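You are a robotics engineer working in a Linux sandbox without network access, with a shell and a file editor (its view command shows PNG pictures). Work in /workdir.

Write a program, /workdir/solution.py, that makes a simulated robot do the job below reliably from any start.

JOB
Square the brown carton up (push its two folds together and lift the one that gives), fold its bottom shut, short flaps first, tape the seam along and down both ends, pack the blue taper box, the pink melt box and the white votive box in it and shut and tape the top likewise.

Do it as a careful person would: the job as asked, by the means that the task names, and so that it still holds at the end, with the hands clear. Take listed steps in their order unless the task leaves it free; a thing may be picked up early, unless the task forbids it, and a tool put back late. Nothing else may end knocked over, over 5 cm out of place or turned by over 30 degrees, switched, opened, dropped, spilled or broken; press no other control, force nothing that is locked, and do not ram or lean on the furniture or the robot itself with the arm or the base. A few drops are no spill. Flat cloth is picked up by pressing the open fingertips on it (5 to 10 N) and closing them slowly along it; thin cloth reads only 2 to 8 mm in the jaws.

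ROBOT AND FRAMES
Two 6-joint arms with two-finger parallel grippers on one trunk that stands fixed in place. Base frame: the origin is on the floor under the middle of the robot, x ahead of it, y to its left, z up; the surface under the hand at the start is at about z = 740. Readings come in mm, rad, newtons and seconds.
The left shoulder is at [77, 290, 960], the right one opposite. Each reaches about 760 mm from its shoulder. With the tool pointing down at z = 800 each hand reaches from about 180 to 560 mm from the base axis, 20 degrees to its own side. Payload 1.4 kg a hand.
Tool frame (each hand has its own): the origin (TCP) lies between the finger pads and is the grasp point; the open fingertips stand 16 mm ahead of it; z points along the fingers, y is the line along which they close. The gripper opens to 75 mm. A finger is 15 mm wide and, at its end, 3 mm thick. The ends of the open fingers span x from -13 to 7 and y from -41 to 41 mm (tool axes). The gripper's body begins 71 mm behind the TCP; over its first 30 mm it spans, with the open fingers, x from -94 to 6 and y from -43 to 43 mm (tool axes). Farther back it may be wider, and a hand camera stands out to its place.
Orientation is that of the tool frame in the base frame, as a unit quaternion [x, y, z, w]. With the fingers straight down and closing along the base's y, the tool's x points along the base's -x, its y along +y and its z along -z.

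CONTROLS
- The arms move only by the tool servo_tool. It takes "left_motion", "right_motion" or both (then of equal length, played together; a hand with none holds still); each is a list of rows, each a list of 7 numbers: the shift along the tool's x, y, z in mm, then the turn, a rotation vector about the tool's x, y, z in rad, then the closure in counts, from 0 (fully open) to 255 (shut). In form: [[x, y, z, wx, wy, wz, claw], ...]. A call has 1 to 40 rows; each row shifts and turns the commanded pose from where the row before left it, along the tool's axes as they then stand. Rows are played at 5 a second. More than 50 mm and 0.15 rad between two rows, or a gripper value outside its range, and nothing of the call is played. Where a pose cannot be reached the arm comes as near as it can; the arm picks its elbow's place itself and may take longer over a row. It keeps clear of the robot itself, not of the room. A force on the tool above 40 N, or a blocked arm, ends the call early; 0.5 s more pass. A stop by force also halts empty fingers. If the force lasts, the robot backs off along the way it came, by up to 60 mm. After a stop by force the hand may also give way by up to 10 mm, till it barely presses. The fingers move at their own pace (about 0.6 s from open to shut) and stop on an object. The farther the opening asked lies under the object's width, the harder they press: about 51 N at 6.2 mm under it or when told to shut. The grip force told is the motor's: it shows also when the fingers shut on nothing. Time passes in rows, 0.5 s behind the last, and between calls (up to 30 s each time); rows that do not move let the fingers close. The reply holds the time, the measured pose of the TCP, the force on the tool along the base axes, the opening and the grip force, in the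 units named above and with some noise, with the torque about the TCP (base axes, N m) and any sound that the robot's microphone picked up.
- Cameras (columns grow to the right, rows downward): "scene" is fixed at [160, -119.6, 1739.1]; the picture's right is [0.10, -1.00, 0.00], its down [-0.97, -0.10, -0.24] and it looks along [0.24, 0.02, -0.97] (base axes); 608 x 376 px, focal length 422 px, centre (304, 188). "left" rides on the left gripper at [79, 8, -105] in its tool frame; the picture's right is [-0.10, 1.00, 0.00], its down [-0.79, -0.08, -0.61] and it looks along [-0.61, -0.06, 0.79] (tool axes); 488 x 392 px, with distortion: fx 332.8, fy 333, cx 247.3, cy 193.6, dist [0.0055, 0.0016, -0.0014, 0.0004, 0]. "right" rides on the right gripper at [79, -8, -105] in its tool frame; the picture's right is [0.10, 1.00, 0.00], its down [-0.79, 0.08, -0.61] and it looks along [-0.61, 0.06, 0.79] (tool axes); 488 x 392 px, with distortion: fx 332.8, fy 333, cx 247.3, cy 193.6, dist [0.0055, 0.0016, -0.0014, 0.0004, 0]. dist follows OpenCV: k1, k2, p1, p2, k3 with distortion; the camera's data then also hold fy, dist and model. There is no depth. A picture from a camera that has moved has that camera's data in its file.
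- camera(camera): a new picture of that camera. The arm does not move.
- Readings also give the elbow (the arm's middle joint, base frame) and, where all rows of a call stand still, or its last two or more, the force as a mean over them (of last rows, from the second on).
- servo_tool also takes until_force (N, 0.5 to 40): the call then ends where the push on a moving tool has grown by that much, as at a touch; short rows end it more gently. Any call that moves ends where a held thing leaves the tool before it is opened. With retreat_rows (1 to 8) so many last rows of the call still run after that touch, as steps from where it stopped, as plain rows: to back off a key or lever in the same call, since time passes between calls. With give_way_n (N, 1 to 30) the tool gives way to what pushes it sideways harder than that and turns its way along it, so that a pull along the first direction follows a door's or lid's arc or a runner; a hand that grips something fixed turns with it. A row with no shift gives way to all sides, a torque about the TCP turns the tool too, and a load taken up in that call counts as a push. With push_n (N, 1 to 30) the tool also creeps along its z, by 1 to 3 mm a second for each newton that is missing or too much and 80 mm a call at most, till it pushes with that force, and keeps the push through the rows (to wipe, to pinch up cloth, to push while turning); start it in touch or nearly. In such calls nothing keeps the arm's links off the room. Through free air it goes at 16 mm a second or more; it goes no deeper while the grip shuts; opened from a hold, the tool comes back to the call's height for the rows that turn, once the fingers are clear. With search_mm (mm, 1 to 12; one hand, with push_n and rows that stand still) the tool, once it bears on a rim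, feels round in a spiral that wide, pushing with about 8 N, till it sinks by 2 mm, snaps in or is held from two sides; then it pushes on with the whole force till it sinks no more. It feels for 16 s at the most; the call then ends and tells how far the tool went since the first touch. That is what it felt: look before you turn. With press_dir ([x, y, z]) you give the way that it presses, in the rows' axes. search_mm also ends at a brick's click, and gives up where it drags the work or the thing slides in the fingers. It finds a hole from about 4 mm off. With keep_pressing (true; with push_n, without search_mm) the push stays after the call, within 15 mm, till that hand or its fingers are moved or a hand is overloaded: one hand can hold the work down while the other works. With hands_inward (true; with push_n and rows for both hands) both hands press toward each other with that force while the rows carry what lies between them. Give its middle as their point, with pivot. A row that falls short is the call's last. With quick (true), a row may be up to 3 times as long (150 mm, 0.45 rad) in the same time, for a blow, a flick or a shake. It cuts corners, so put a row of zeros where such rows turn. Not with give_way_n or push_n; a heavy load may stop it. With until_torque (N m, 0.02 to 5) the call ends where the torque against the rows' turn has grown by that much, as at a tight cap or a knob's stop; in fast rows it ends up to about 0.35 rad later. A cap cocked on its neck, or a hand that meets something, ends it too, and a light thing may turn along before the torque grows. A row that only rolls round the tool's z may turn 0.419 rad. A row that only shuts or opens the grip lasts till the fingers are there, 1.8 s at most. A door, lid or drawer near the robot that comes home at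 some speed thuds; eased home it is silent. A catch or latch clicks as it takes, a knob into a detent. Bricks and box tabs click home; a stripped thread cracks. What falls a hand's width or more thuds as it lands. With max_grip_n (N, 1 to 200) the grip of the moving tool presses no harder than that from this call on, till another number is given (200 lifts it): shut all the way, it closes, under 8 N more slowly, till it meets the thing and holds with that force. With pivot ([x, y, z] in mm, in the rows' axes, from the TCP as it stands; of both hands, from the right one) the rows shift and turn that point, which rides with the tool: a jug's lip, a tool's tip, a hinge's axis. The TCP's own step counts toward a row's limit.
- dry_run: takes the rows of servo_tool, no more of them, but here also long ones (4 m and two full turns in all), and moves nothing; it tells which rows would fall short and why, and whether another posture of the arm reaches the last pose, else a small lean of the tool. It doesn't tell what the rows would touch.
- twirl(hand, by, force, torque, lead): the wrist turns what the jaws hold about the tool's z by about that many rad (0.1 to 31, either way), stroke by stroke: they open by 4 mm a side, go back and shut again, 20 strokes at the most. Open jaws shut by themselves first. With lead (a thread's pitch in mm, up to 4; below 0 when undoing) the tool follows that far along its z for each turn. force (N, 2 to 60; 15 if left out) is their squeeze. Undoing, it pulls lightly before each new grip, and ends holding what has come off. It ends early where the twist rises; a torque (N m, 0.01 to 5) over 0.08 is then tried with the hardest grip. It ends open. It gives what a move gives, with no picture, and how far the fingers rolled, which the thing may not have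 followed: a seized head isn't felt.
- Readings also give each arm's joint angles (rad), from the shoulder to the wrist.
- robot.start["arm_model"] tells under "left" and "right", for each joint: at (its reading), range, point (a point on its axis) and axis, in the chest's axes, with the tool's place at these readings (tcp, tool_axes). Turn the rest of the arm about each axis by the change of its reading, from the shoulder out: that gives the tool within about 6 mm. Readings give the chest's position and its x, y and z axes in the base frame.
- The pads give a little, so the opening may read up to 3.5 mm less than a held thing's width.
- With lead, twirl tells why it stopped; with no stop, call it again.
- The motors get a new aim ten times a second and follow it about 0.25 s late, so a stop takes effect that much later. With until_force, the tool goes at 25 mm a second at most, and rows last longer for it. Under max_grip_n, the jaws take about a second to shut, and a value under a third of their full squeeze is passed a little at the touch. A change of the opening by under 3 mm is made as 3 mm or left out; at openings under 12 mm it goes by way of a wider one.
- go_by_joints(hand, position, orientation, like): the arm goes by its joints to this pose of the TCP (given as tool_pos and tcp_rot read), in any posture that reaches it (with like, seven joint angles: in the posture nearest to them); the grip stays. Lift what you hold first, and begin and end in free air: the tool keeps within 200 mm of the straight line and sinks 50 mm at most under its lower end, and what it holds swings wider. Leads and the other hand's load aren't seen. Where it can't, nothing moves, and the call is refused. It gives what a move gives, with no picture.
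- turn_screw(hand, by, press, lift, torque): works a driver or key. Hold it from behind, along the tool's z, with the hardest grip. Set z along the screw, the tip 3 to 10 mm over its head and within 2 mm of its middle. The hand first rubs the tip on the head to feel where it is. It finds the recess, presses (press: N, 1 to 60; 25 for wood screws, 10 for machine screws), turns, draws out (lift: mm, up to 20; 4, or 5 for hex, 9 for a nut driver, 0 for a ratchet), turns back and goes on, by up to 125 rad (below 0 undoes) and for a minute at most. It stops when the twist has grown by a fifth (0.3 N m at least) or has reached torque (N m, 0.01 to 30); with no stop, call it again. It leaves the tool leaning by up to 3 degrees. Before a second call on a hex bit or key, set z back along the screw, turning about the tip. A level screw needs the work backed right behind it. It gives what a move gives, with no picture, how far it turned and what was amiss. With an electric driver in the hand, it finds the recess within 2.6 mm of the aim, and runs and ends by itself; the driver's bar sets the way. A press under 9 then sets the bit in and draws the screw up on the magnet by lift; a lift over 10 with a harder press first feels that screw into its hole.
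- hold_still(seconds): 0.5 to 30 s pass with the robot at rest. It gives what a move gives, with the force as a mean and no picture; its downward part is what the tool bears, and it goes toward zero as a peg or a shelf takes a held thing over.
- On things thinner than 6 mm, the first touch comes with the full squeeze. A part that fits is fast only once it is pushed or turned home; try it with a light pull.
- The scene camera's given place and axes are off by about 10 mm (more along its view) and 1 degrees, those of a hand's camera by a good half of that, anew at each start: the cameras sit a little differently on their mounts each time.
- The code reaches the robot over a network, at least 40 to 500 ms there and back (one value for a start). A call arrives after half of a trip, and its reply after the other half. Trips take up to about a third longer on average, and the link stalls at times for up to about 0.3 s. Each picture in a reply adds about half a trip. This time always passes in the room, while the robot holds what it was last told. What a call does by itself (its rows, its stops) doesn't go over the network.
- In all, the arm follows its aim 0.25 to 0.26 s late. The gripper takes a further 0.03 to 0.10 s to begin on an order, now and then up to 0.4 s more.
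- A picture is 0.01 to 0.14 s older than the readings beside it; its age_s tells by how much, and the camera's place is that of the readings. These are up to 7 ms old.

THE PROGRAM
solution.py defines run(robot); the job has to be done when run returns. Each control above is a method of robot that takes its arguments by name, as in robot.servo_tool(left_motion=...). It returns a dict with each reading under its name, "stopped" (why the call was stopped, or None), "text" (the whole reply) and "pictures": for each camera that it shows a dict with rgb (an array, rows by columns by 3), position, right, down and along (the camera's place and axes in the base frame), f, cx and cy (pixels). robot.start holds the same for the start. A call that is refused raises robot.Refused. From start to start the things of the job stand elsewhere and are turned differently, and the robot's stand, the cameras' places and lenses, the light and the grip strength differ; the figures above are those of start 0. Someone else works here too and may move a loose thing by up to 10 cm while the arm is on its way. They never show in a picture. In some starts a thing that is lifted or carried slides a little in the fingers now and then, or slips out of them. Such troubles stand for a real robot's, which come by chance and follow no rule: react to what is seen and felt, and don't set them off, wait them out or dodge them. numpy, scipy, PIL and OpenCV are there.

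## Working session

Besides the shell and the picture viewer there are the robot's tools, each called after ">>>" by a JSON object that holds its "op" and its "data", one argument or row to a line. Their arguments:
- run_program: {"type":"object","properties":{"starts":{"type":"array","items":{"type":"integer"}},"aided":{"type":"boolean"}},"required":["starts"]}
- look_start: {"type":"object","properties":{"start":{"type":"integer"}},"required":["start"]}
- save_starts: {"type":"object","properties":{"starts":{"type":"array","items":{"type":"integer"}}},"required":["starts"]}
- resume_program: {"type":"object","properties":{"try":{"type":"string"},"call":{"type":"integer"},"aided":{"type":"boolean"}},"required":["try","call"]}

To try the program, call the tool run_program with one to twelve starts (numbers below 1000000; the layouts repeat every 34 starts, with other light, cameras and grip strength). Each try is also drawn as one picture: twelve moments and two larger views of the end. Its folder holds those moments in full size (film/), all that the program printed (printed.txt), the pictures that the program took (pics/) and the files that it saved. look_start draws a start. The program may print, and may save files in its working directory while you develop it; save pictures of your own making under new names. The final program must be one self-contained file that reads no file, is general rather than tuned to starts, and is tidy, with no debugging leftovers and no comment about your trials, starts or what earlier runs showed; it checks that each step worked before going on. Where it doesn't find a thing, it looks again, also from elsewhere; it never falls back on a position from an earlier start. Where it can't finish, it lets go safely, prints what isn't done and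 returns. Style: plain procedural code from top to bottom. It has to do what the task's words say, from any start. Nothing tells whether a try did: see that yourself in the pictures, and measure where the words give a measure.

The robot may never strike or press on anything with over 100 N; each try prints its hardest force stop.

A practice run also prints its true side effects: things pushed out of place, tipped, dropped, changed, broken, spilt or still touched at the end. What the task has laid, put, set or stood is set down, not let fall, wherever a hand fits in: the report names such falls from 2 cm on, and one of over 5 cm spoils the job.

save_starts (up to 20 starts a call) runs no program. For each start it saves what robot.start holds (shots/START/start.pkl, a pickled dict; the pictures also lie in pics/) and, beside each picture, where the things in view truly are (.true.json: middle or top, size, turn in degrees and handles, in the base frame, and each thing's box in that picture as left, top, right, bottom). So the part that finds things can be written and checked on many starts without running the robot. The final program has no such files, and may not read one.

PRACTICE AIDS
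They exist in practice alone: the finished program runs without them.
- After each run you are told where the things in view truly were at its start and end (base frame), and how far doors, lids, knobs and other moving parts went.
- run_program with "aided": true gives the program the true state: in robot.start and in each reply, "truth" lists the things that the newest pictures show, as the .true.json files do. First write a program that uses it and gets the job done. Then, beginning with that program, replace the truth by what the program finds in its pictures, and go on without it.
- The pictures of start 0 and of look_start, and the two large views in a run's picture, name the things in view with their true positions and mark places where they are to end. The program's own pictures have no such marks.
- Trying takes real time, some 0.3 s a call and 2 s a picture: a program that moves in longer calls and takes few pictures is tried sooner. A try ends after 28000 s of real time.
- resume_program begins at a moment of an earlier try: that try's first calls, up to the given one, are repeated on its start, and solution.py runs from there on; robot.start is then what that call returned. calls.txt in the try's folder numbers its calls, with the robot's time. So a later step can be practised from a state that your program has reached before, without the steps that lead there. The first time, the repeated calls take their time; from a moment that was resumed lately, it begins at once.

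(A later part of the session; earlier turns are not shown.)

```bash
cd /workdir && cat src/a_motion.py
```

```text
"""Squares up a carton, tapes its bottom, packs three boxes into it and tapes its top.

Lengths are in mm, angles in degrees (joint readings in rad) and forces in newtons.
"""
import math
from contextlib import suppress
from functools import partial
from itertools import product

import cv2
import numpy as np
from scipy.optimize import least_squares
from scipy.spatial.transform import Rotation

HANDS = ('left', 'right')
X, Y, Z = np.eye(3)
TABLE = 740.0

LINK = {}   # the robot, its newest readings and what it has heard
ARM = {}    # for each hand: its kinematic model
HAND = {}   # for each hand: what it was last told and what it holds
ROOM = {}   # what has been found in the room


class Trouble(Exception):
    """A step did not work."""


def check(good, complaint):
    if not good:
        raise Trouble(complaint)


# ---------------------------------------------------------------- geometry

def vec(*values):
    return np.array(values, float)


def cos(degrees):
    return math.cos(math.radians(degrees))


def sin(degrees):
    return math.sin(math.radians(degrees))


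def norm(v):
    return float(np.linalg.norm(v))


def unit(v):
    return np.asarray(v, float) / norm(v)


def level(point):
    """The place on the table under a point."""
    return vec(point[0], point[1], TABLE)


def heading(degrees):
    return vec(cos(degrees), sin(degrees), 0)


def bearing(v):
    return math.degrees(math.atan2(v[1], v[0]))


def wrap(degrees, period=360):
    return (degrees + period / 2) % period - period / 2


def frame(z, x):
    """Axes with the given z, and with x as near the given one as it can be."""
    z = unit(z)
    x = unit(x - z * (x @ z))
    return np.column_stack([x, np.cross(z, x), z])


def matrix(turn):
    return cv2.Rodrigues(np.asarray(turn, float))[0]


def rotvec(R):
    return Rotation.from_matrix(R).as_rotvec()


def about(axis, degrees):
    return matrix(unit(axis) * math.radians(degrees))


def between(a, b, share):
    return a[0] + (b[0] - a[0]) * share, a[1] @ matrix(rotvec(a[1].T @ b[1]) * share)


def steps(a, b, shift, turn):
    """How many steps of at most this shift and turn (rad) lead from one pose to another."""
    return max(1, math.ceil(max(norm(a[0] - b[0]) / shift, norm(rotvec(a[1].T @ b[1])) / turn) - 1e-6))


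# ---------------------------------------------------------------- kinematics

JOINTS = [0, 1, 3, 4, 5, 6]
TCP = np.zeros(3)                                         # the grasp point, tool frame
TIP = vec(-3, 0, 16)                                      # middle of the fingertips, tool frame
STIFFNESS = vec(80, 80, 80, 10, 10, 10)                   # of the joints, N m / rad
FRICTION = vec(0.58, 0.78, 0.64, 0.22, 0.19, 0.16)        # of unloaded joints, N m
BINDING = vec(0.16, 0.16, 0.16, 0.03, 0.03, 0.03)         # share of a joint's load that adds to its friction
ELBOW = 0.52                                              # the least bend at which the arm still follows well, rad
SAG = 0.04                                                # share of the arm's weight that the motors leave unborne
EXACT = np.zeros(15)   # an arm's errors: of its six joints, of its base's place, of its camera's place and turn


def load_arms(start):
    chest = vec(*start['chest position'])
    for hand in HANDS:
        model = start['arm_model'][hand]
        ARM[hand] = dict(at=np.array(model['at'])[JOINTS], range=np.array(model['range'])[JOINTS],
                         points=np.array(model['point'])[JOINTS] + chest,
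                         axes=np.array([unit(a) for a in np.array(model['axis'])[JOINTS]]),
                         p=vec(*model['tcp']) + chest, R=np.array(model['tool_axes']).T, errors=EXACT)
        HAND[hand] = dict(claw=0, load=None, held=[])
        anchor(hand)


def forward(hand, q, errors=None):
    """Tool position, tool axes, joint points and joint axes where the joints read q."""
    arm = ARM[hand]
    errors = arm['errors'] if errors is None else errors
    R, shift, points, axes = np.eye(3), errors[6:9], [], []
    for point, axis, angle in zip(arm['points'], arm['axes'], q + np.radians(errors[:6]) - arm['at']):
        points.append(R @ point + shift)
        axes.append(R @ axis)
        R = R @ matrix(axis * angle)
        shift = points[-1] - R @ point
    return R @ arm['p'] + shift, R @ arm['R'], np.array(points), np.array(axes)


def inverse(hand, p, R, q, rounds=40):
    """Joint angles near q that reach a pose, and by how much they miss it."""
    low, high = ARM[hand]['range'].T
    for _ in range(rounds):
        now, axes_now, points, axes = forward(hand, q)
        miss = np.r_[p - now, 200 * rotvec(R @ axes_now.T)]
        if norm(miss) < 0.1:
            break
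        slope = np.vstack([np.cross(axes, now - points).T, 200 * axes.T])
        change = np.linalg.solve(slope.T @ slope + 30 * np.eye(6), slope.T @ miss)
        q = np.clip(q + change * min(1, 0.4 / np.abs(change).max()), low + 0.02, high - 0.02)
    return q, norm(miss)


def shoulder(hand):
    return ARM[hand]['points'][0]


def facing(hand, p, roll=0.0):
    """Joint angles with the arm turned toward a point and the hand pointing down."""
    turn = math.radians(bearing(p - shoulder(hand))) * ARM[hand]['axes'][0][2]
    return vec(turn, 0.4, 1.4, 1.0, math.pi / 2, roll)


def best_posture(hand, point, R, on, weights, margin):
    """Joint angles, clear of their limits, that bring the tool's point `on` to `point` in axes near R."""
    low, high = ARM[hand]['range'].T
    low, high = low + math.radians(margin), high - math.radians(margin)
    low[2] = ELBOW

    def miss(q, weigh):
        p, axes = forward(hand, q)[:2]
        return np.r_[p + axes @ on - point, weigh @ rotvec(axes @ R.T)]

    def slope(q, weigh):
        p, tool_axes, points, axes = forward(hand, q)
        return np.vstack([np.cross(axes, p + tool_axes @ on - points).T, weigh @ axes.T])

    q = facing(hand, point)
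    for scale in (60, 6):
        q = least_squares(miss, q, slope, (low, high), xtol=1e-3, ftol=1e-4, max_nfev=60, args=(scale * np.diag(weights) @ R.T,)).x
    return q


def nearest(hand, point, R, on=TIP, weights=(1, 1, 1), margin=8):
    """The axes nearest to R in which the arm brings the tool's point `on` to `point`."""
    return forward(hand, best_posture(hand, point, R, on, weights, margin))[1]


def posture(hand, p, R):
    """Joint angles that reach a pose, or None."""
    for roll in (0, -1.5, 1.5, None):
        start = best_posture(hand, p, R, TCP, (20, 20, 20), 2) if roll is None else facing(hand, p, roll)
        q, miss = inverse(hand, p, R, start, 30)
        if miss < 3:
            return q
    return None


# ---------------------------------------------------------------- motion

def call(control, **arguments):
    reply = getattr(LINK['robot'], control)(**arguments)
    if 'left_tool_pos' in reply:
        LINK['now'] = reply
    LINK['heard'] += str(reply.get('heard', ''))
    return reply


def joints(hand):
    return np.array(LINK['now'][hand + '_joint angles'])[JOINTS]


def reading(hand):
    now = LINK['now']
    return joints(hand), vec(*now[hand + '_tool_pos']), Rotation.from_quat(now[hand + '_tcp_rot']).as_matrix()


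def corrected(hand, q, p, R, errors=None):
    """Where the tool truly is at these readings."""
    read, true = forward(hand, q, EXACT), forward(hand, q, errors)
    return p + true[0] - read[0], true[1] @ read[1].T @ R


def pose(hand):
    return corrected(hand, *reading(hand))


def place(hand, on=TIP):
    p, R = pose(hand)
    return p + R @ on


def opening(hand):
    return LINK['now'][hand + '_gripper_width']


def claw(gap):
    return round(255 * (1 - gap / 75))


def way(point, R, force=None, gap=None, on=TIP):
    """A waypoint: the tool's point `on` lies at `point` and pushes with `force`, the jaws `gap` apart."""
    return point - R @ on, R, None if gap is None else claw(gap), None if force is None else (force, on)


def leads(hand, q, push):
    """How far the soft joints have to be led to bear their load and to push, and how much farther to move."""
    p, R, points, axes = forward(hand, q)
    weight, torque = np.zeros(6), np.zeros(6)
    for last, middle, force in ((2, points[1:3].mean(axis=0), 13), (3, points[2:4].mean(axis=0), 10),
                                (6, p + R @ vec(-35, 0, -140), 15)):
        weight[:last] += np.cross(axes, middle - points)[:last, 2] * force / 1000
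    for burden in (HAND[hand]['load'], push):
        if burden is not None:
            torque += np.cross(axes, p + R @ burden[1] - points) @ burden[0] / 1000
    return (torque + SAG * weight) / STIFFNESS, (FRICTION + BINDING * np.abs(weight + torque)) / STIFFNESS


def anchor(hand):
    """Makes the pose that the arm reads its commanded pose, from which all later rows count."""
    q, p, R = reading(hand)
    with suppress(LINK['robot'].Refused):
        call('go_by_joints', hand=hand, position=p.tolist(), orientation=Rotation.from_matrix(R).as_quat().tolist(),
             like=LINK['now'][hand + '_joint angles'])
    HAND[hand].update(told=q, aim=(p, R), push=None)
    adopt(hand)


def adopt(hand, normals=(), on=TIP):
    """Lets the next move start from where the hand has got to, so that it makes up what is missing.

    Along the normals of what the point `on` presses against, the goal stays, and so does the force.
    """
    state = HAND[hand]
    p, R = pose(hand)
    for normal in normals:
        p = p + normal * (normal @ (state['goal'][0] + state['goal'][1] @ on - p - R @ on))
    q = inverse(hand, p, R, joints(hand))[0]
    lead, friction = leads(hand, q, state['push'])
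    trail = np.clip((state['told'] - q - lead) / friction, -1, 1)
    state.update(goal=(p, R), q=q, trail=trail, extra=state['told'] - q - lead - friction * trail)


def blend(a, b, share):
    if a is None and b is None:
        return None
    a, b = a or (0 * b[0], b[1]), b or (0 * a[0], a[1])
    return a[0] + (b[0] - a[0]) * share, a[1] + (b[1] - a[1]) * share


def advance(hand, last, goal, **changes):
    """The state in which the hand is at a goal near the last one."""
    q, miss = inverse(hand, *goal, last['q'])
    check(miss < 20, 'a pose is out of reach')
    state = dict(last, goal=goal, q=q, trail=np.clip(last['trail'] + (q - last['q']) / 0.002, -1, 1), **changes)
    lead, friction = leads(hand, q, state['push'])
    low, high = ARM[hand]['range'].T
    told = np.clip(q + lead + friction * state['trail'] + state['extra'], low + 0.005, high - 0.005)
    return dict(state, told=told, aim=forward(hand, told, EXACT)[:2])


def plan(ways, shift, turn, swing, free):
    """The states that the hands pass through, one for each row."""
    states = {hand: [dict(HAND[hand])] for hand in ways}
    for index in range(len(next(iter(ways.values())))):
        starts = {hand: states[hand][-1] for hand in ways}
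        ends = {hand: (*ways[hand][index], None, None)[:4] for hand in ways}
        count = max(steps(starts[hand]['goal'], ends[hand], shift, turn) for hand in ways)
        if swing:
            arcs = {hand: posture(hand, *ends[hand][:2]) for hand in ways}
            check(all(q is not None for q in arcs.values()), 'a pose is out of reach')
            count = max(count, *(int(np.abs(arcs[hand] - starts[hand]['q']).max() / (1.3 * turn)) for hand in ways))
        for share in np.arange(1, count + 1) / count:
            news = {}
            for hand in ways:
                start, (_, _, jaws, push) = starts[hand], ends[hand]
                if swing:
                    goal = forward(hand, start['q'] + (arcs[hand] - start['q']) * share)[:2]
                else:
                    goal = between(start['goal'], ends[hand], share)
                news[hand] = advance(hand, states[hand][-1], goal, push=blend(start['push'], push, share),
                                     extra=start['extra'] * (1 - share * free), claw=start['claw'] if jaws is None else jaws)
            parts = max(steps(states[hand][-1]['aim'], news[hand]['aim'], 48, 0.145) for hand in ways)
            for hand, new in news.items():
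                aim = states[hand][-1]['aim']
                states[hand] += [dict(new, aim=between(aim, new['aim'], (k + 1) / parts)) for k in range(parts)]
    return states


def row(a, b, jaws):
    return [*(a[1].T @ (b[0] - a[0])).tolist(), *rotvec(a[1].T @ b[1]).tolist(), jaws]


def servo(**arguments):
    reply = call('servo_tool', **arguments)
    if reply['stopped'] or 'out of reach' in reply['text']:
        for hand in HANDS:
            anchor(hand)
        raise Trouble(reply['stopped'] or 'a move fell short')
    for hand in HANDS:
        check(HAND[hand]['load'] is None or opening(hand) > 15, 'the %s hand has lost its load' % hand)


def play(ways, shift=30, turn=0.11, rest=1, swing=False, free=False, **options):
    """Plays each hand's waypoints, in straight lines or (swing) by the joints, and rests for some rows."""
    states = plan(ways, shift, turn, swing, free)
    for hand in ways:
        states[hand] += states[hand][-1:] * rest
    for first in range(0, len(states[hand]) - 1, 40):
        rows = {}
        for hand in ways:
            part = states[hand][first:first + 41]
            rows[hand + '_motion'] = [row(a['aim'], b['aim'], b['claw']) for a, b in zip(part, part[1:])]
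            HAND[hand] = dict(part[-1])
        servo(**rows, **options)


def press_on(ways, **options):
    """Like play, but from where the hands are: what holds them up meets more force with every call."""
    for hand in ways:
        adopt(hand)
    play(ways, **options)


def move(ways, **options):
    """Like play, but through free air: it drops the force that was built up before."""
    press_on(ways, free=True, **options)


def grip(hand, gap, force=200):
    """Works the jaws in place and gives their opening."""
    HAND[hand]['claw'] = claw(gap)
    servo(**{hand + '_motion': [[0] * 6 + [claw(gap)]] * 3}, max_grip_n=force)
    return opening(hand)


def let_go(hand, gap):
    HAND[hand].update(load=None, held=[])
    grip(hand, gap)


def lift_off(hand, rise):
    """Raises the hand straight up."""
    point, R = place(hand), pose(hand)[1]
    move({hand: [way(point + Z * up, nearest(hand, point + Z * up, R)) for up in (rise / 3, rise * 2 / 3, rise)]})


# ---------------------------------------------------------------- ways through free air

FINGER = [(-3, 0, 8, 10), (-15, 3, -20, 22), (-15, 12, -55, 25), (-50, 12, -60, 25), (-80, 15, -62, 20)]
PALM = [(-44, 0, -110, 45), (-44, 0, -170, 45), (40, 0, -120, 12), (93, 0, -118, 22)]


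def balls(hand, q, gap=None):
    """Middles and radii of balls that fill the hand, what it holds and the arm."""
    p, R, points, _ = forward(hand, q)
    half = (75 * (1 - HAND[hand]['claw'] / 255) if gap is None else gap) / 2
    fingers = [(x, side * (half + y), z, r) for side in (-1, 1) for x, y, z, r in FINGER]
    tool = np.array(fingers + PALM + HAND[hand]['held'], float)
    links = [points[k] + (points[k + 1] - points[k]) * share for k in (1, 2) for share in (0.3, 0.55, 0.8, 1)]
    return np.vstack([p + tool[:, :3] @ R.T, links, points[4]]), np.r_[tool[:, 3], [45] * 9]


def clearance(hand, q, gap=None):
    """How far the arm stays from the table, the other arm, the robot's shelf and the carton."""
    middles, radii = balls(hand, q, gap)
    other = HANDS[hand == 'left']
    others, sizes = balls(other, HAND[other]['q'])
    room = np.minimum(middles[:, 2] - TABLE, (np.linalg.norm(middles[:, None] - others, axis=2) - sizes - 20).min(axis=1))
    for middle, along, half, top in [(vec(60, 0, 0), X, (100, 500), 870), *ROOM.get('blocks', [])]:
        offset = middles - middle
        out = np.column_stack([np.abs(offset @ along) - half[0], np.abs(offset @ np.cross(Z, along)) - half[1],
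                               middles[:, 2] - top])
        room = np.minimum(room, np.linalg.norm(np.maximum(out, 0), axis=1) + np.minimum(out.max(axis=1), 0))
    return (room - radii).min()


def raised(hand, q, rise):
    """Joint angles that hold the tool higher up, turned as little as may be."""
    p, R = forward(hand, q)[:2]
    up, miss = inverse(hand, p + Z * rise, R, q, 15)
    if miss < 1 and up[2] > min(q[2], 0.6) - 0.01 and abs(up[3]) < max(1.42, abs(q[3]) + 0.01):
        return up
    up = q.copy()
    for _ in range(12):
        now, _, points, axes = forward(hand, up)
        slope = np.cross(axes, now - points).T[:, :3]
        up[:3] += 0.7 * np.linalg.solve(slope.T @ slope + 100 * np.eye(3), slope.T @ (p + Z * rise - now))
        up[2] = max(up[2], min(q[2], 0.6))
    low, high = ARM[hand]['range'].T
    return np.clip(up, low + 0.05, high - 0.05)


def free_rises(hand, q):
    """The postures straight above q, by their rise, from the first that is clear of everything."""
    above = {rise: raised(hand, q, rise) for rise in range(0, 281, 40)}
    room = {rise: min(clearance(hand, up), 5) for rise, up in above.items()}
    return {rise: up for rise, up in above.items() if rise >= max(room, key=room.get)}


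def route(hand, end):
    """Waypoints that lead up, over and down to a pose."""
    first, last = joints(hand), posture(hand, *end[:2])
    check(last is not None, 'a pose is out of reach')
    ups, downs = (free_rises(hand, q) for q in (first, last))
    spare = [clearance(hand, q) - 3 for q in (first, last)]
    low = [forward(hand, q)[0][2] - 3 for q in (first, last)]
    best = None
    for up, down in sorted(((a, b) for a in ups for b in downs), key=sum):
        worst = 0
        for share in np.linspace(0, 1, 17):
            q = ups[up] + (downs[down] - ups[up]) * share
            need = min(25, spare[0] + 100 * share + up, spare[1] + 100 * (1 - share) + down)
            height = min(TABLE + 130, low[0] + 900 * share + up, low[1] + 900 * (1 - share) + down)
            worst = min(worst, clearance(hand, q) - need, forward(hand, q)[0][2] - height)
            if best is not None and worst <= best[0]:
                break
        if best is None or worst > best[0]:
            best = worst, [forward(hand, q)[:2] for q, rise in ((ups[up], up), (downs[down], down)) if rise]
        if worst >= 0:
            break
    return best[1] + [end]


def travel(hand, end):
    """Goes through free air to a waypoint."""
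    path = route(hand, end)
    try:
        move({hand: path}, swing=True)
    except Trouble:
        check(HAND[hand]['load'] is None, 'the %s hand was held up with its load' % hand)
        park(hand)
        move({hand: route(hand, end)}, swing=True)


def arch(hand, end, on, rise):
    """Goes to a waypoint with the tool's point `on` on a flat arch, while the tool turns as the joints would turn it."""
    first, last = joints(hand), posture(hand, *end[:2])
    check(last is not None, 'a pose is out of reach')
    start, path = place(hand, on), []
    for share in np.arange(1, 6) / 6:
        point = start + (end[0] + end[1] @ on - start) * share + Z * rise * sin(180 * share)
        path.append(way(point, nearest(hand, point, forward(hand, first + (last - first) * share)[1], on), on=on))
    move({hand: path + [end]})


def park(*hands):
    """Turns the arms aside, out of the scene camera's view of the table."""
    ways = {}
    for hand in hands or HANDS:
        out = heading(90 if hand == 'left' else -100)
        end = level(shoulder(hand)) + out * 290 + Z * 300, frame(out * sin(20) - Z * cos(20), -out)
        if norm(pose(hand)[0] - end[0]) > 40:
            ways[hand] = route(hand, end)
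    count = max(map(len, ways.values()), default=0)
    if ways:
        move({hand: path + path[-1:] * (count - len(path)) for hand, path in ways.items()}, shift=45, turn=0.13, rest=0, swing=True)
```

```bash
cd /workdir && cat src/c_steps.py
```

```text
# ---------------------------------------------------------------- the flat carton

def drag_flat(flat, middle, yaw):
    """Slides the flat carton with a fingertip of each hand pressing on it."""
    def spot(hand, share):
        turned = flat['yaw'] + wrap(yaw - flat['yaw']) * share
        return flat['middle'] + (middle - flat['middle']) * share + about(Z, turned) @ spots[hand]

    def touch(hand, share, height, force=None, offset=0):
        point = spot(hand, share) + Z * height + offset
        out = heading(bearing(point - shoulder(hand)))
        return way(point, nearest(hand, point, frame(-Z, -out)), force, 0)

    halfway = about(Z, -(flat['yaw'] + wrap(yaw - flat['yaw']) / 2))
    nearer = np.clip(min(flat['middle'][0], middle[0]) - 370, 0, 50)
    spots = {hand: np.clip(halfway @ vec(-nearer, side, 0), (-150, -100, 0), (150, 100, 0)) for hand, side in zip(HANDS, (125, -125))}
    for hand in HANDS:
        travel(hand, touch(hand, 0, 50))
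    move({hand: [touch(hand, 0, 14)] for hand in HANDS})
    play({hand: [touch(hand, 0, 9, -Z * 3), touch(hand, 0, 9, -Z * 8)] for hand in HANDS}, shift=5)
    lag = {hand: level(place(hand)) - level(spot(hand, 0)) for hand in HANDS}
    for shares in ((0.25, 0.5), (0.75, 1), (1,), (1,)):
        missing = {hand: level(spot(hand, shares[-1]) + lag[hand]) - level(place(hand)) for hand in HANDS}
        if shares == (1,) and max(map(norm, missing.values())) < 8:
            break
        for hand in HANDS:
            adopt(hand, [Z])
        play({hand: [touch(hand, share, 9, unit(missing[hand]) * 2.5 - Z * 8, lag[hand]) for share in shares]
              for hand in HANDS}, shift=12)
    for hand in HANDS:
        adopt(hand, [Z])
    tips = {hand: place(hand) + Z * 45 for hand in HANDS}
    play({hand: [way(tips[hand], nearest(hand, tips[hand], pose(hand)[1]))] for hand in HANDS}, shift=15)


def pin_lower_layer(flat):
    """Stands the left fingertip on the lower flap, where it outreaches the upper one or that has risen from it."""
    right, ahead = heading(flat['yaw']), heading(flat['yaw'] + 90)
    tilt = 38 if flat['open'] > 17 else 30
    pin = frame(right * sin(14) - Z * cos(tilt) + ahead * sin(tilt), ahead * 0.42 - right)
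    edge = flat['middle'] - right * 60 - ahead * (DEPTH / 2 + FLAP)
    if flat['open'] > 17:
        seat = edge + ahead * 13 + Z * BOARD
        travel('left', way(edge - ahead * 25 + Z * 50, pin, gap=0))
        move(dict(left=[way(edge + ahead * 6 + Z * 20, pin)]))
        play(dict(left=[way(seat, pin, -Z * force) for force in (2, 7, 14)]), shift=6)
        return seat, pin

    spot, foot = flat['middle'] - right * 50 + ahead * 45, edge - ahead * 20
    down = nearest('right', spot + Z * 75, frame(-Z - right * 0.45, right))
    travel('left', way(foot + Z * 50, pin, gap=0))
    travel('right', way(spot + Z * 75, down, gap=0))
    move(dict(left=[way(foot + Z * 14, pin)], right=[way(spot + Z * 18, down)]))
    play(dict(left=[way(foot, pin, -Z * force) for force in (0, 4, 10)],
              right=[way(spot + Z * 9, down, -Z * force) for force in (3, 10, 19)]), shift=5)
    edge[2], height = place('left')[2], 8
    for _ in range(4):
        move(dict(left=[way(edge - ahead * back + Z * height, pin) for back in (18, 13)]), shift=6)
        press_on(dict(left=[way(edge - ahead * 7 + Z * height, pin)]), shift=3)
        play(dict(left=[way(edge + ahead * 11 + Z * height, pin)]), shift=2.5)
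        seat = edge + ahead * ((place('left') - edge) @ ahead + 7) + Z * 4
        play(dict(left=[way(seat, pin, ahead * push - Z * force) for push, force in ((2, 3), (3, 7), (2.5, 13))]), shift=3)
        level_found = place('left')[2] - edge[2]
        if 1.6 < level_found < 6:
            lift_off('right', 40)
            return seat, pin
        height += -3 if level_found > 4 else 2
        move(dict(left=[way(place('left') + Z * 3 - ahead * 3, pin), way(edge - ahead * 22 + Z * 14, pin)]), shift=6)
    raise Trouble('the fingertip missed the lower flap')


def square_up(flat):
    """Holds the lower layer down with a fingertip, pushes the far fold toward the other and lifts it."""
    right, ahead = heading(flat['yaw']), heading(flat['yaw'] + 90)
    crease = flat['middle'] + right * 35

    def fold(angle, force=0.0, out=0, up=0):
        radius = np.interp(angle, [0, 15, 45], [148, 148, 132]) + out
        lean = np.interp(angle, [0, 15, 60], [25, 25, 50])
        point = crease + right * radius * cos(angle) + Z * (radius * sin(angle) + up)
        R = frame(-right * sin(lean) - Z * cos(lean), -ahead) @ about(Z, np.interp(angle, [75, 120], [0, -35]))
        return way(point - ahead * np.interp(angle, [15, 90], [55, 62]), R, -right * force, 0)

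    def hold(angle):
        return way(seat, pin, ahead * 1.5 + right * min(angle / 15, 3) - Z * min(14 + angle / 6, 19))

    seat, pin = pin_lower_layer(flat)
    foot, reached = place('left'), flat['open'] - 4 if flat['open'] > 17 else 0
    travel('right', fold(reached, out=22, up=45))
    move(dict(right=[fold(reached, out=22, up=0 if reached else 12)]))
    if not reached:
        play(dict(right=[fold(0, out=20, up=-2)]), shift=8)
        play(dict(right=[fold(0, 2, out=-4), fold(0, 4, out=-4)]), shift=6)
        crease = crease + right * ((place('right') - crease) @ right - 148)
        adopt('right', [right, Z])
        play(dict(right=[fold(*step) for step in ((0, 4.5), (4, 4.5), (8, 4.5), (16, 4))]), shift=6)
    for stage in ((25, 35), (45, 55), (65, 75), (85, 95), (105, 115, 125), (135, 143, 150)):
        angles = [angle for angle in stage if angle > reached]
        if angles and place('left')[2] > foot[2] - 3.5 and norm(place('left') - foot) < 25:
            play(dict(right=[fold(angle, np.interp(angle, [25, 45], [3, 1.5])) for angle in angles],
                      left=[hold(angle) for angle in angles]), shift=7, rest=0)
            reached = angles[-1]
    play(dict(right=[fold(angle) for angle in np.arange(reached, reached / 3 - 1, -10)]), shift=15)
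    p, R = pose('right')
    move(dict(right=[(p + right * out + Z * up, R) for out, up in ((20, 10), (40, 30), (60, 60))]), rest=0)
    p, R = pose('left')
    move(dict(left=[(p + Z * 12, R), (p + Z * 28 - ahead * 22, R), (p + Z * 90 - ahead * 28 - right * 60, R)]), rest=0)


def stand_up(flat, middle, yaw):
    """Takes the squared carton by the edge of its upper flap and stands it with that flap on top."""
    def hold(crease, azimuth, pitch, back=0, gap=None):
        down, side = heading(azimuth) * cos(pitch) - Z * sin(pitch), heading(azimuth - 90)
        fingers = down * cos(30) - side * sin(30)
        return way(crease - down * 42 + side * 15 - fingers * back, frame(fingers, side), gap=gap, on=TCP)

    first, last, tall = flat['yaw'] + 90, yaw + 90, DEPTH + FLAP
    start = (flat['middle'] + heading(flat['yaw']) * WIDTH * (cos(flat['open']) - 0.5) - heading(first) * DEPTH / 2
             + Z * (5 + WIDTH * sin(flat['open'])))
    end = middle + Z * tall + heading(last) * (WIDTH / 2 + 2)
    travel('right', hold(start + Z * 10, first, 26, 105, 75))
    move(dict(right=[hold(start - Z * 20, first, 26, 70)]))
    move(dict(right=[hold(start - Z * 16, first, 26, 40), hold(start - Z * 8, first, 26)]))
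    play(dict(right=[hold(start - Z * 4, first, 26, gap=37), hold(start, first, 26, gap=0)]), rest=4, max_grip_n=200)
    if opening('right') < 1:
        move(dict(right=[hold(start, first, 26, 105, 50)]))
        raise Trouble('the flap was missed')
    stations = (0.05, 40, 225), (0.2, 60, 248), (0.4, 85, tall + 49), (0.6, 96, tall + 24), (1, 96, tall + 14)
    play(dict(right=[hold(level(start + (end - start) * share) + Z * height, first + wrap(last - first) * share, pitch)
                     for share, pitch, height in stations]), shift=20)
    play(dict(right=[hold(end, last, 92)]), shift=8)
    grip('right', 45)
    lift_off('right', 75)


# ---------------------------------------------------------------- the standing carton

RAMP = vec(-25, 0, -3)   # on the sloping back of the shut fingers


def sides(carton):
    """Directions toward the standing carton's near end and toward its near side."""
    return heading(carton['yaw']), heading(carton['yaw'] + 90)


def top_of(carton):
    return vec(*carton['middle'][:2], carton['rim'])


def hinge(carton, name):
    """Middle of an upper flap's crease and the way in which the flap folds."""
    along, across = sides(carton)
    sign = 1 if name.startswith('near') else -1
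    if name.endswith('end'):
        return top_of(carton) + along * sign * LENGTH / 2 - Z * BOARD, -sign * heading(carton['yaw'] + carton['shear'])
    return top_of(carton) + heading(carton['yaw'] + 90 + carton['shear']) * sign * WIDTH / 2, -sign * across


def carry(carton, middle, yaw):
    """Slides the open carton to another place, holding it by its near long flap."""
    def hold(share, up=0, gap=None):
        turned = carton['yaw'] + wrap(yaw - carton['yaw']) * share
        point = top_of(carton) + (middle - carton['middle']) * share + heading(turned + 90) * (WIDTH / 2 + 2) + Z * (48 + up)
        return way(point, nearest('right', point, frame(-Z, camera * heading(turned)), TCP), gap=gap, on=TCP)

    camera = np.sign(heading(carton['yaw'] + wrap(yaw - carton['yaw']) / 2) @ (shoulder('right') - middle))
    travel('right', hold(0, 65, 56))
    move(dict(right=[hold(0)]))
    check(grip('right', 0) > 1, 'the flap was missed')
    move(dict(right=[hold(share, 2) for share in (0.25, 0.5, 0.75, 1)]), shift=15)
    press_on(dict(right=[hold(1, 2)]))
    grip('right', 40)
    lift_off('right', 75)


def nip(point, yaw, tilt, roll, gap, out=0, force=0, lift=0):
    """Waypoints for both hands with their fingertips on the carton's long walls, on either side of a point."""
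    along, ways = heading(yaw), {}
    for hand, outward in (('left', np.cross(along, Z)), ('right', np.cross(Z, along))):
        tip = point + outward * (WIDTH / 2 + BOARD + 3 + out)
        R = frame(-outward * cos(tilt) - Z * sin(tilt), Z * sin(roll) + along * cos(roll))
        ways[hand] = [way(tip, nearest(hand, tip, R, weights=(1, 1, 0.2), margin=6), Z * lift - outward * force, gap)]
    return ways


def align(carton, middle, yaw):
    """Slides and turns the closed carton between the open fingers of both hands."""
    start, end = carton['middle'] + Z * 115, middle + Z * 115
    for hand in HANDS:
        travel(hand, nip(start + Z * 25, carton['yaw'], 30, 90, 60, 40)[hand][0])
    move(nip(start, carton['yaw'], 30, 90, 60, 12))
    for turned, shifted in ((0, 0), (0.33, 0), (0.67, 0), (1, 0.2), (1, 1)):
        play(nip(start + (end - start) * shifted, carton['yaw'] + (yaw - carton['yaw']) * turned, 30, 90, 60, 0, 5), shift=10, rest=0)
    play(nip(end, yaw, 30, 90, 60), shift=5)
    move(nip(end + Z * 10, yaw, 30, 90, 60, 40))


def turn_over(carton):
    """Nips the carton near its middle of mass, lifts it, rolls it over and sets it down."""
    def at(up, tilt, roll, out=0, force=0):
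        return nip(carton['middle'] + Z * up, carton['yaw'], tilt, roll, 0, out, force, 0.7 * (up > 110 and force > 0))

    for hand in HANDS:
        travel(hand, at(140, 18, -98, 45)[hand][0])
    move(at(102, 13, -98, 10))
    for force in (2, 13):
        play(at(102, 13, -98, 0, force), shift=5)
    for step in ((135, 11, -98), (168, 9, -90), (168, 9, -45), (168, 9, 0), (160, 9, 40), (135, 10, 60), (110, 12, 66), (92, 14, 70)):
        play(at(*step, 0, 13), shift=8, turn=0.08, rest=0)
    play(at(84, 21, 72, 0, 6), shift=5)
    move(at(90, 24, 72, 12), shift=5)
    move(at(125, 26, 72, 45), shift=15)


def fold_flap(hand, carton, name):
    """Presses a standing flap over by its edge with the sloping back of the fingers, then flat with their tips."""
    crease, inward = hinge(carton, name)
    short = name.endswith('end')
    if not short:
        crease = crease + sides(carton)[0] * 25

    def at(point, tilt, force=None, on=RAMP):
        return way(point, nearest(hand, point, frame(-Z * cos(tilt) - inward * sin(tilt), -inward), on), force, 0, on)

    def edge(angle):
        return crease + inward * (76 * sin(angle) - 2 * cos(angle)) + Z * (76 * cos(angle) + 2 * sin(angle))

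    tilt = 37 if short else 33
    travel(hand, at(edge(0) - inward * 8 + Z * 34, tilt))
    move({hand: [at(edge(0) - inward * 8 + Z * 10, tilt)]})
    for angle, push, press in ((0, 1, 4), (14, 2, 8), (28, 2, 8), (42, 2, 8), (56, 1, 8), (70, 0, 9)):
        press_on({hand: [at(edge(angle), tilt, inward * push - Z * press)]}, shift=8)
    if short:
        tip, presses = vec(*place(hand)[:2], crease[2]), ((8, 5, 0, 10), (0, 11, 0, 11), (-10, 17, 0, 10), (-16, 22, 0, 8))
    else:
        tip, presses = crease + inward * 46, ((16, 6, 3, 9), (4, 12, 1.5, 11), (0, 16, 0, 12))
    for up, lean, push, press in presses:
        adopt(hand, [Z])
        play({hand: [at(tip + Z * up, tilt - lean, inward * push - Z * press, TIP)]}, shift=8)
    reached = place(hand)[2] - tip[2]
    move({hand: [at(tip + Z * 15 - inward * 5, 20, -Z * 2, TIP), at(tip + Z * 45 - inward * 12, 20, None, TIP),
                 at(tip + Z * 105 - inward * 15, 15, None, TIP)]}, shift=10, rest=0)
    check(reached < 22, 'the flap at the %s did not give' % name)


def crease_flap(carton, name):
    """Squeezes a half-folded short flap toward the inside of its wall, so that it stays down."""
    crease, inward = hinge(carton, name)
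    across = unit(np.cross(Z, inward))
    across = across * np.sign(across @ sides(carton)[1])

    def at(outer, gap, up, press=0):
        point = crease + inward * (gap / 2 - outer) + across * 42 + Z * up
        return way(point, nearest('right', point, frame(across * 0.08 - Z, across)), -Z * press, gap)

    def work(station, **options):
        """The flap springs about between the jaws, so a stop for a thing that has left them does not count."""
        for _ in range(4):
            try:
                adopt('right', [Z])
                return play(dict(right=[at(*station)]), shift=8, **options)
            except Trouble as trouble:
                check('left the tool' in str(trouble), str(trouble))

    travel('right', at(15, 58, 95))
    move(dict(right=[at(15, 58, 50)]))
    for outer, gap, up, press in ((15, 58, 28, 2), (15, 58, 8, 6), (14, 57, -12, 7), (9, 50, -30, 6), (6, 44, -44, 4)):
        work((outer, gap, up, press))
        check(place('right')[2] < crease[2] + up + 22, 'the fingers did not get astride the wall')
    for gap in (34, 24):
        work((5, gap, -46, 3), rest=3, max_grip_n=25)
    squeezed = opening('right')
    for station in ((6, 36, -44, 2), (8, 44, -30, 1), (10, 50, -10), (12, 52, 30), (12, 52, 100)):
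        work(station, rest=0, free=True)
    check(squeezed < 41, 'the flap at the %s did not give' % name)


def shove_contents(carton):
    """Spreads the fingers between the far end and the upper boxes, which moves these under the near flap."""
    crease, inward = hinge(carton, 'far end')
    across = sides(carton)[1]

    def at(inside, height, lean, gap=0, push=0):
        point = level(crease + inward * inside + across * 34) + Z * height
        R = frame(across * 0.08 - Z * cos(lean) - inward * sin(lean), across)
        return way(point, nearest('right', point, R), inward * push, gap)

    travel('right', at(45, 200, 15))
    move(dict(right=[at(30, 140, 25), at(12, 95, 28)]))
    move(dict(right=[at(7, 70, 28), at(7, 52, 28)]))
    check(place('right')[2] < TABLE + 63, 'the fingers did not get behind the boxes')
    for step in ((16, 54, 24, 20, 1), (26, 58, 22, 45, 1), (40, 62, 20, 75, 1)):
        press_on(dict(right=[at(*step)]), shift=6, rest=2)
    move(dict(right=[at(50, 75, 10, 20), at(55, 130, 5, 0), at(55, 200, 5)]), shift=15)


def hold_shut(carton):
    """Presses both long flaps flat with the left fingers astride the seam, and keeps them so."""
    along = sides(carton)[0]
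    point = top_of(carton) + along * 55
    R = frame(-along * sin(35) - Z * cos(35), along)
    travel('left', way(point + Z * 100, R, gap=75))
    move(dict(left=[way(point + Z * 60, R)]))
    for height, gap, force in ((42, 75, 4), (30, 62, 10), (18, 46, 12), (8, 40, 13), (4, 40, 15)):
        press_on(dict(left=[way(point + Z * height, R, -Z * force, gap)]), shift=8, rest=2)
    check(abs(place('left')[2] - point[2] - 4) < 14, 'the long flaps did not close')


# ---------------------------------------------------------------- the boxes

WEIGHTS = dict(blue=1.5, pink=1.2, white=1.5)


def on_box(box, grasp, up=0.0, gap=None):
    """The left fingers astride a box; the grasp gives their place along it, their height and their tilt."""
    ahead, height, pitch = grasp
    along = heading(box['yaw'])
    point = box['middle'] + along * ahead + Z * (height + up)
    R = frame(along * sin(pitch) - Z * cos(pitch), along)
    return way(point, nearest('left', point, R, weights=(1.5, 0.5, 1.5), margin=5), gap=gap)


def within_reach(box):
    return on_box(box, (0, 10, 0), 30)[1][2, 2] < -cos(7)


def hook_box(box):
    """Draws a box nearer with the fingertips behind its far side."""
    length, width, height = SIZES[box['name']]
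    base = level(shoulder('left'))
    out = unit(box['middle'] - base)
    along, across = (v * np.sign(v @ out) for v in (heading(box['yaw']), heading(box['yaw'] + 90)))
    home = unit(vec(ROOM['front'] + 100, ROOM['left'] - 170, TABLE) - box['middle'])
    if along @ home < -cos(25) and norm(box['middle'] + along * length / 2 - base) < 665:
        spot, pull = box['middle'] + along * (length / 2 + 20), -along
    else:
        spots = [box['middle'] - along * back + across * (width / 2 + 20) for back in np.linspace(0, length / 2 - 16, 5)]
        spot = min(spots, key=lambda spot: max(norm(spot - base), 705))
        pull = unit(home - across)

    def at(pulled, up):
        point = spot + pull * pulled + Z * up
        return way(point, nearest('left', point, frame(-Z, np.cross(out, Z)), weights=(0.25, 0.25, 0.5), margin=14), gap=0)

    far = np.clip(norm(box['middle'] - base) - 465, 80, 130)
    travel('left', at(10, height + 45))
    move(dict(left=[at(0, height + 12), at(0, height - 14), at(far / 2, height - 15), at(far, height - 16),
                    at(far - 8, height + 10), at(far - 5, height + 60)]), shift=12)


def take_box(name, ahead=0, pitch=0, depth=20):
    """Picks a box up from the table and gives the grasp; it looks again and draws the box nearer as it has to."""
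    length, width, height = SIZES[name]
    grasp = ahead, max(height - depth, 9), pitch
    for _ in range(12):
        box, seen = ROOM[name], None
        if within_reach(box):
            travel('left', on_box(box, (60, height + 80, 0), gap=75))
            seen = find_box(shoot('left'), name, box['middle'], 110)
        else:
            hook_box(box)
        ROOM[name] = seen or seek_box(name)
        if not seen or norm(seen['middle'] - box['middle']) > 25:
            continue
        travel('left', on_box(seen, grasp, 45, min(75, width + 22)))
        move(dict(left=[on_box(seen, grasp)]), shift=15)
        if abs(grip('left', 0, 25) - width) < 6:
            (p, R), along = pose('left'), heading(seen['yaw'])
            inside = [(*(R.T @ (seen['middle'] + along * share * (length / 2 - 22) + Z * height / 2 - p)), 32) for share in (-1, 0, 1)]
            tip = place('left') - seen['middle']
            taken = tip @ along, tip[2], math.degrees(math.asin(R[:, 2] @ along))
            HAND['left'].update(load=(Z * WEIGHTS[name], np.array(inside[1][:3])), held=inside, taken=(seen, taken))
            move(dict(left=[on_box(seen, taken, 70)]), shift=15)
            return taken
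        let_go('left', 75)
        lift_off('left', 70)
    raise Trouble('the %s box could not be picked up' % name)


def lay_box(box, grasp):
    travel('left', on_box(box, grasp, 60))
    move(dict(left=[on_box(box, grasp, 12), on_box(box, grasp, -1)]), shift=12)
    let_go('left', SIZES[box['name']][1] + 10)
    ROOM[box['name']] = box
    move(dict(left=[on_box(box, grasp, 65)]))


def lower_box(box, grasp, rim, slide):
    """Lowers the held box into the carton and slides it from there to its place."""
    start = dict(box, middle=box['middle'] - slide)
    clear = rim + FLAP + 20 - box['middle'][2]
    travel('left', on_box(start, grasp, clear))
    for up in np.linspace(clear, 6, 4)[1:]:
        move(dict(left=[on_box(start, grasp, up)]), shift=12)
        check((place('left') - start['middle'])[2] < grasp[1] + up + 15, 'the %s box caught on something' % box['name'])
    for _ in range(4):
        if (on_box(box, grasp)[0] - pose('left')[0]) @ slide > 2.5 * norm(slide):
            press_on(dict(left=[on_box(box, grasp, 5)]), shift=6)
    move(dict(left=[on_box(box, grasp, -1)]), shift=8)
    let_go('left', SIZES[box['name']][1] + 10)
    move(dict(left=[on_box(box, grasp, up) for up in np.linspace(0, clear, 5)[1:]]), shift=15, rest=0)


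# ---------------------------------------------------------------- the tape gun
# Its frame: origin in the roller, x along the handle toward the roller, y toward the roll of tape.

HUB = vec(-109, 62, -29)                                                      # on the table under the roll's middle
GUN = ((-280, 35, 22), (-109, 62, 60), (-50, 20, 32), (0, 0, 28))             # balls that fill it
TO_SHIFT = vec(-205, 35, 0), frame(X * sin(18) - Z * cos(18), -X)             # grasps: the tool's place and axes
TO_TAPE = vec(-210, 35, 6), frame(X * sin(20) - Z * cos(20), X)


def on_gun(gun, grasp, back=0, up=0, gap=None):
    axes = about(Z, gun['yaw'])
    R = axes @ grasp[1]
    return way(gun['middle'] + axes @ (grasp[0] - HUB) - R[:, 2] * back + Z * up, R, gap=gap, on=TCP)


def take_gun(gun, grasp, rise):
    travel('right', on_gun(gun, grasp, 85, gap=60))
    move(dict(right=[on_gun(gun, grasp)]))
    check(abs(grip('right', 0) - 21.5) < 5, "the tape gun's handle was missed")
    inside = [(*(grasp[1].T @ (vec(x, y, 0) - grasp[0])), r) for x, y, r in GUN]
    HAND['right'].update(load=(Z * 4, np.array(inside[1][:3])), held=inside, taken=(gun, grasp))
    play(dict(right=[on_gun(gun, grasp, up=rise)]))


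def lay_gun(gun, grasp):
    move(dict(right=[on_gun(gun, grasp, up=15)]))
    HAND['right'].update(load=None, held=[])
    play(dict(right=[on_gun(gun, grasp)]), shift=6)
    let_go('right', 60)
    ROOM['gun'] = dict(gun, name='gun')
    move(dict(right=[on_gun(gun, grasp, 90)]))


def steady(carton):
    """Moves the left hand from the seam onto the far long flap, where it holds the carton down."""
    along, across = sides(carton)
    point, R = place('left'), pose('left')[1]
    move(dict(left=[way(point, R), way(point + Z * 25 + along * 10, R, gap=0)]), shift=10)
    point = top_of(carton) + Z * BOARD / 2 + along * 45 - across * 58
    R = nearest('left', point, frame(-0.45 * along + 0.5 * across - 0.7 * Z, along))
    move(dict(left=[way(point + Z * 25, R), way(point + Z * 6, R)]))
    play(dict(left=[way(point, R, -Z * 4)]))
    adopt('left', [Z])
    play(dict(left=[way(point, R, -Z * force) for force in (9, 14, 18)]))


def tape_seam(carton):
    """Rolls tape up the far end, along the seam and down the near end, and cuts it. True if it ran in one piece."""
    along = sides(carton)[0]
    top = top_of(carton) + Z * BOARD / 2
    roller, deck = TO_TAPE[1].T @ -TO_TAPE[0], 12.5
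    wall = LENGTH / 2 + BOARD + deck

    def at(ahead, up, slope, push=0.0, press=0.0):
        nose = -(along * cos(slope) + Z * sin(slope))
        R = frame(np.cross(nose, Z * cos(slope) - along * sin(slope)), nose) @ TO_TAPE[1]
        return way(top + along * ahead + Z * up, R, along * push - Z * press, on=roller)

    def roll(*stations):
        LINK['heard'] = ''
        for station in stations:
            adopt('right', [along, Z], roller)
            play(dict(right=[at(*station)]), shift=6, turn=0.05)
        return LINK['heard']

    def fly(*stations):
        move(dict(right=[at(*station) for station in stations]), shift=8)

    def reached(direction):
        return (place('right', roller) - top) @ direction

    arch('right', at(-wall - 45, -45, 86), roller, 45)
    fly((-wall - 25, -55, 86))
    roll((-wall, -55, 86, 1), (-wall, -55, 86, 3.5))
    shift = along * (reached(along) + wall - 2)
    top = top + shift
    roll((-wall, -55, 86, 4.5), (-wall, -35, 86, 4.5, -1))
    legs = [roll((-wall, -18, 84, 4.5, -1))]
    for up in range(-8, 35, 7):
        if reached(along) < -wall + 10:
            legs[0] += roll((-wall, up, 80, 4, -1))
    landing = max(reached(along), -92)
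    fly((reached(along), reached(Z) + 6, 78), (landing, deck + 8, 77))
    legs.append(roll((landing, deck, 76, 0, 2), (landing, deck, 76, 0, 4)))
    top = top + Z * (reached(Z) - deck)
    legs[1] += roll((landing, deck, 76, 0, 5), (-62, deck, 78, 1, 5), (-40, deck, 78, 1, 5))
    steady(carton)
    for ahead, slope in ((-15, 75), (15, 68), (45, 55), (65, 45), (78, 38)):
        legs[1] += roll((ahead, deck, slope, 0, 5))
        top = top + Z * (reached(Z) - deck + 2) * 0.7
    top = top - shift * 0.35
    for ahead in (86, 93, 99, 105):
        if reached(along) < 93:
            legs[1] += roll((ahead, deck, 36, 0, 5))
    roll((96, deck + 3, 36))
    fly((96, deck + 6, 36), (wall + 12, deck + 4, 34), (wall + 12, -13, 34))
    legs.append(roll((wall, -13, 34, -1.5), (wall, -13, 34, -3.5)))
    top = top + along * (reached(along) - wall + 2)
    legs[2] += roll((wall, -13, 34, -4.5), (wall, -32, 34, -4.5, 1))
    roll((wall, -54, 34, -4.5, 1), (wall, -54, 48, -3), (wall + 20, -54, 50))
    fly((wall + 20, 50, 50))
    move(dict(right=[at(wall + 45, 50, 50), at(wall + 45, 150, 50)]), shift=15)
    lift_off('left', 60)
    return all('rip' in heard and 'snap' not in heard for heard in legs)
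```

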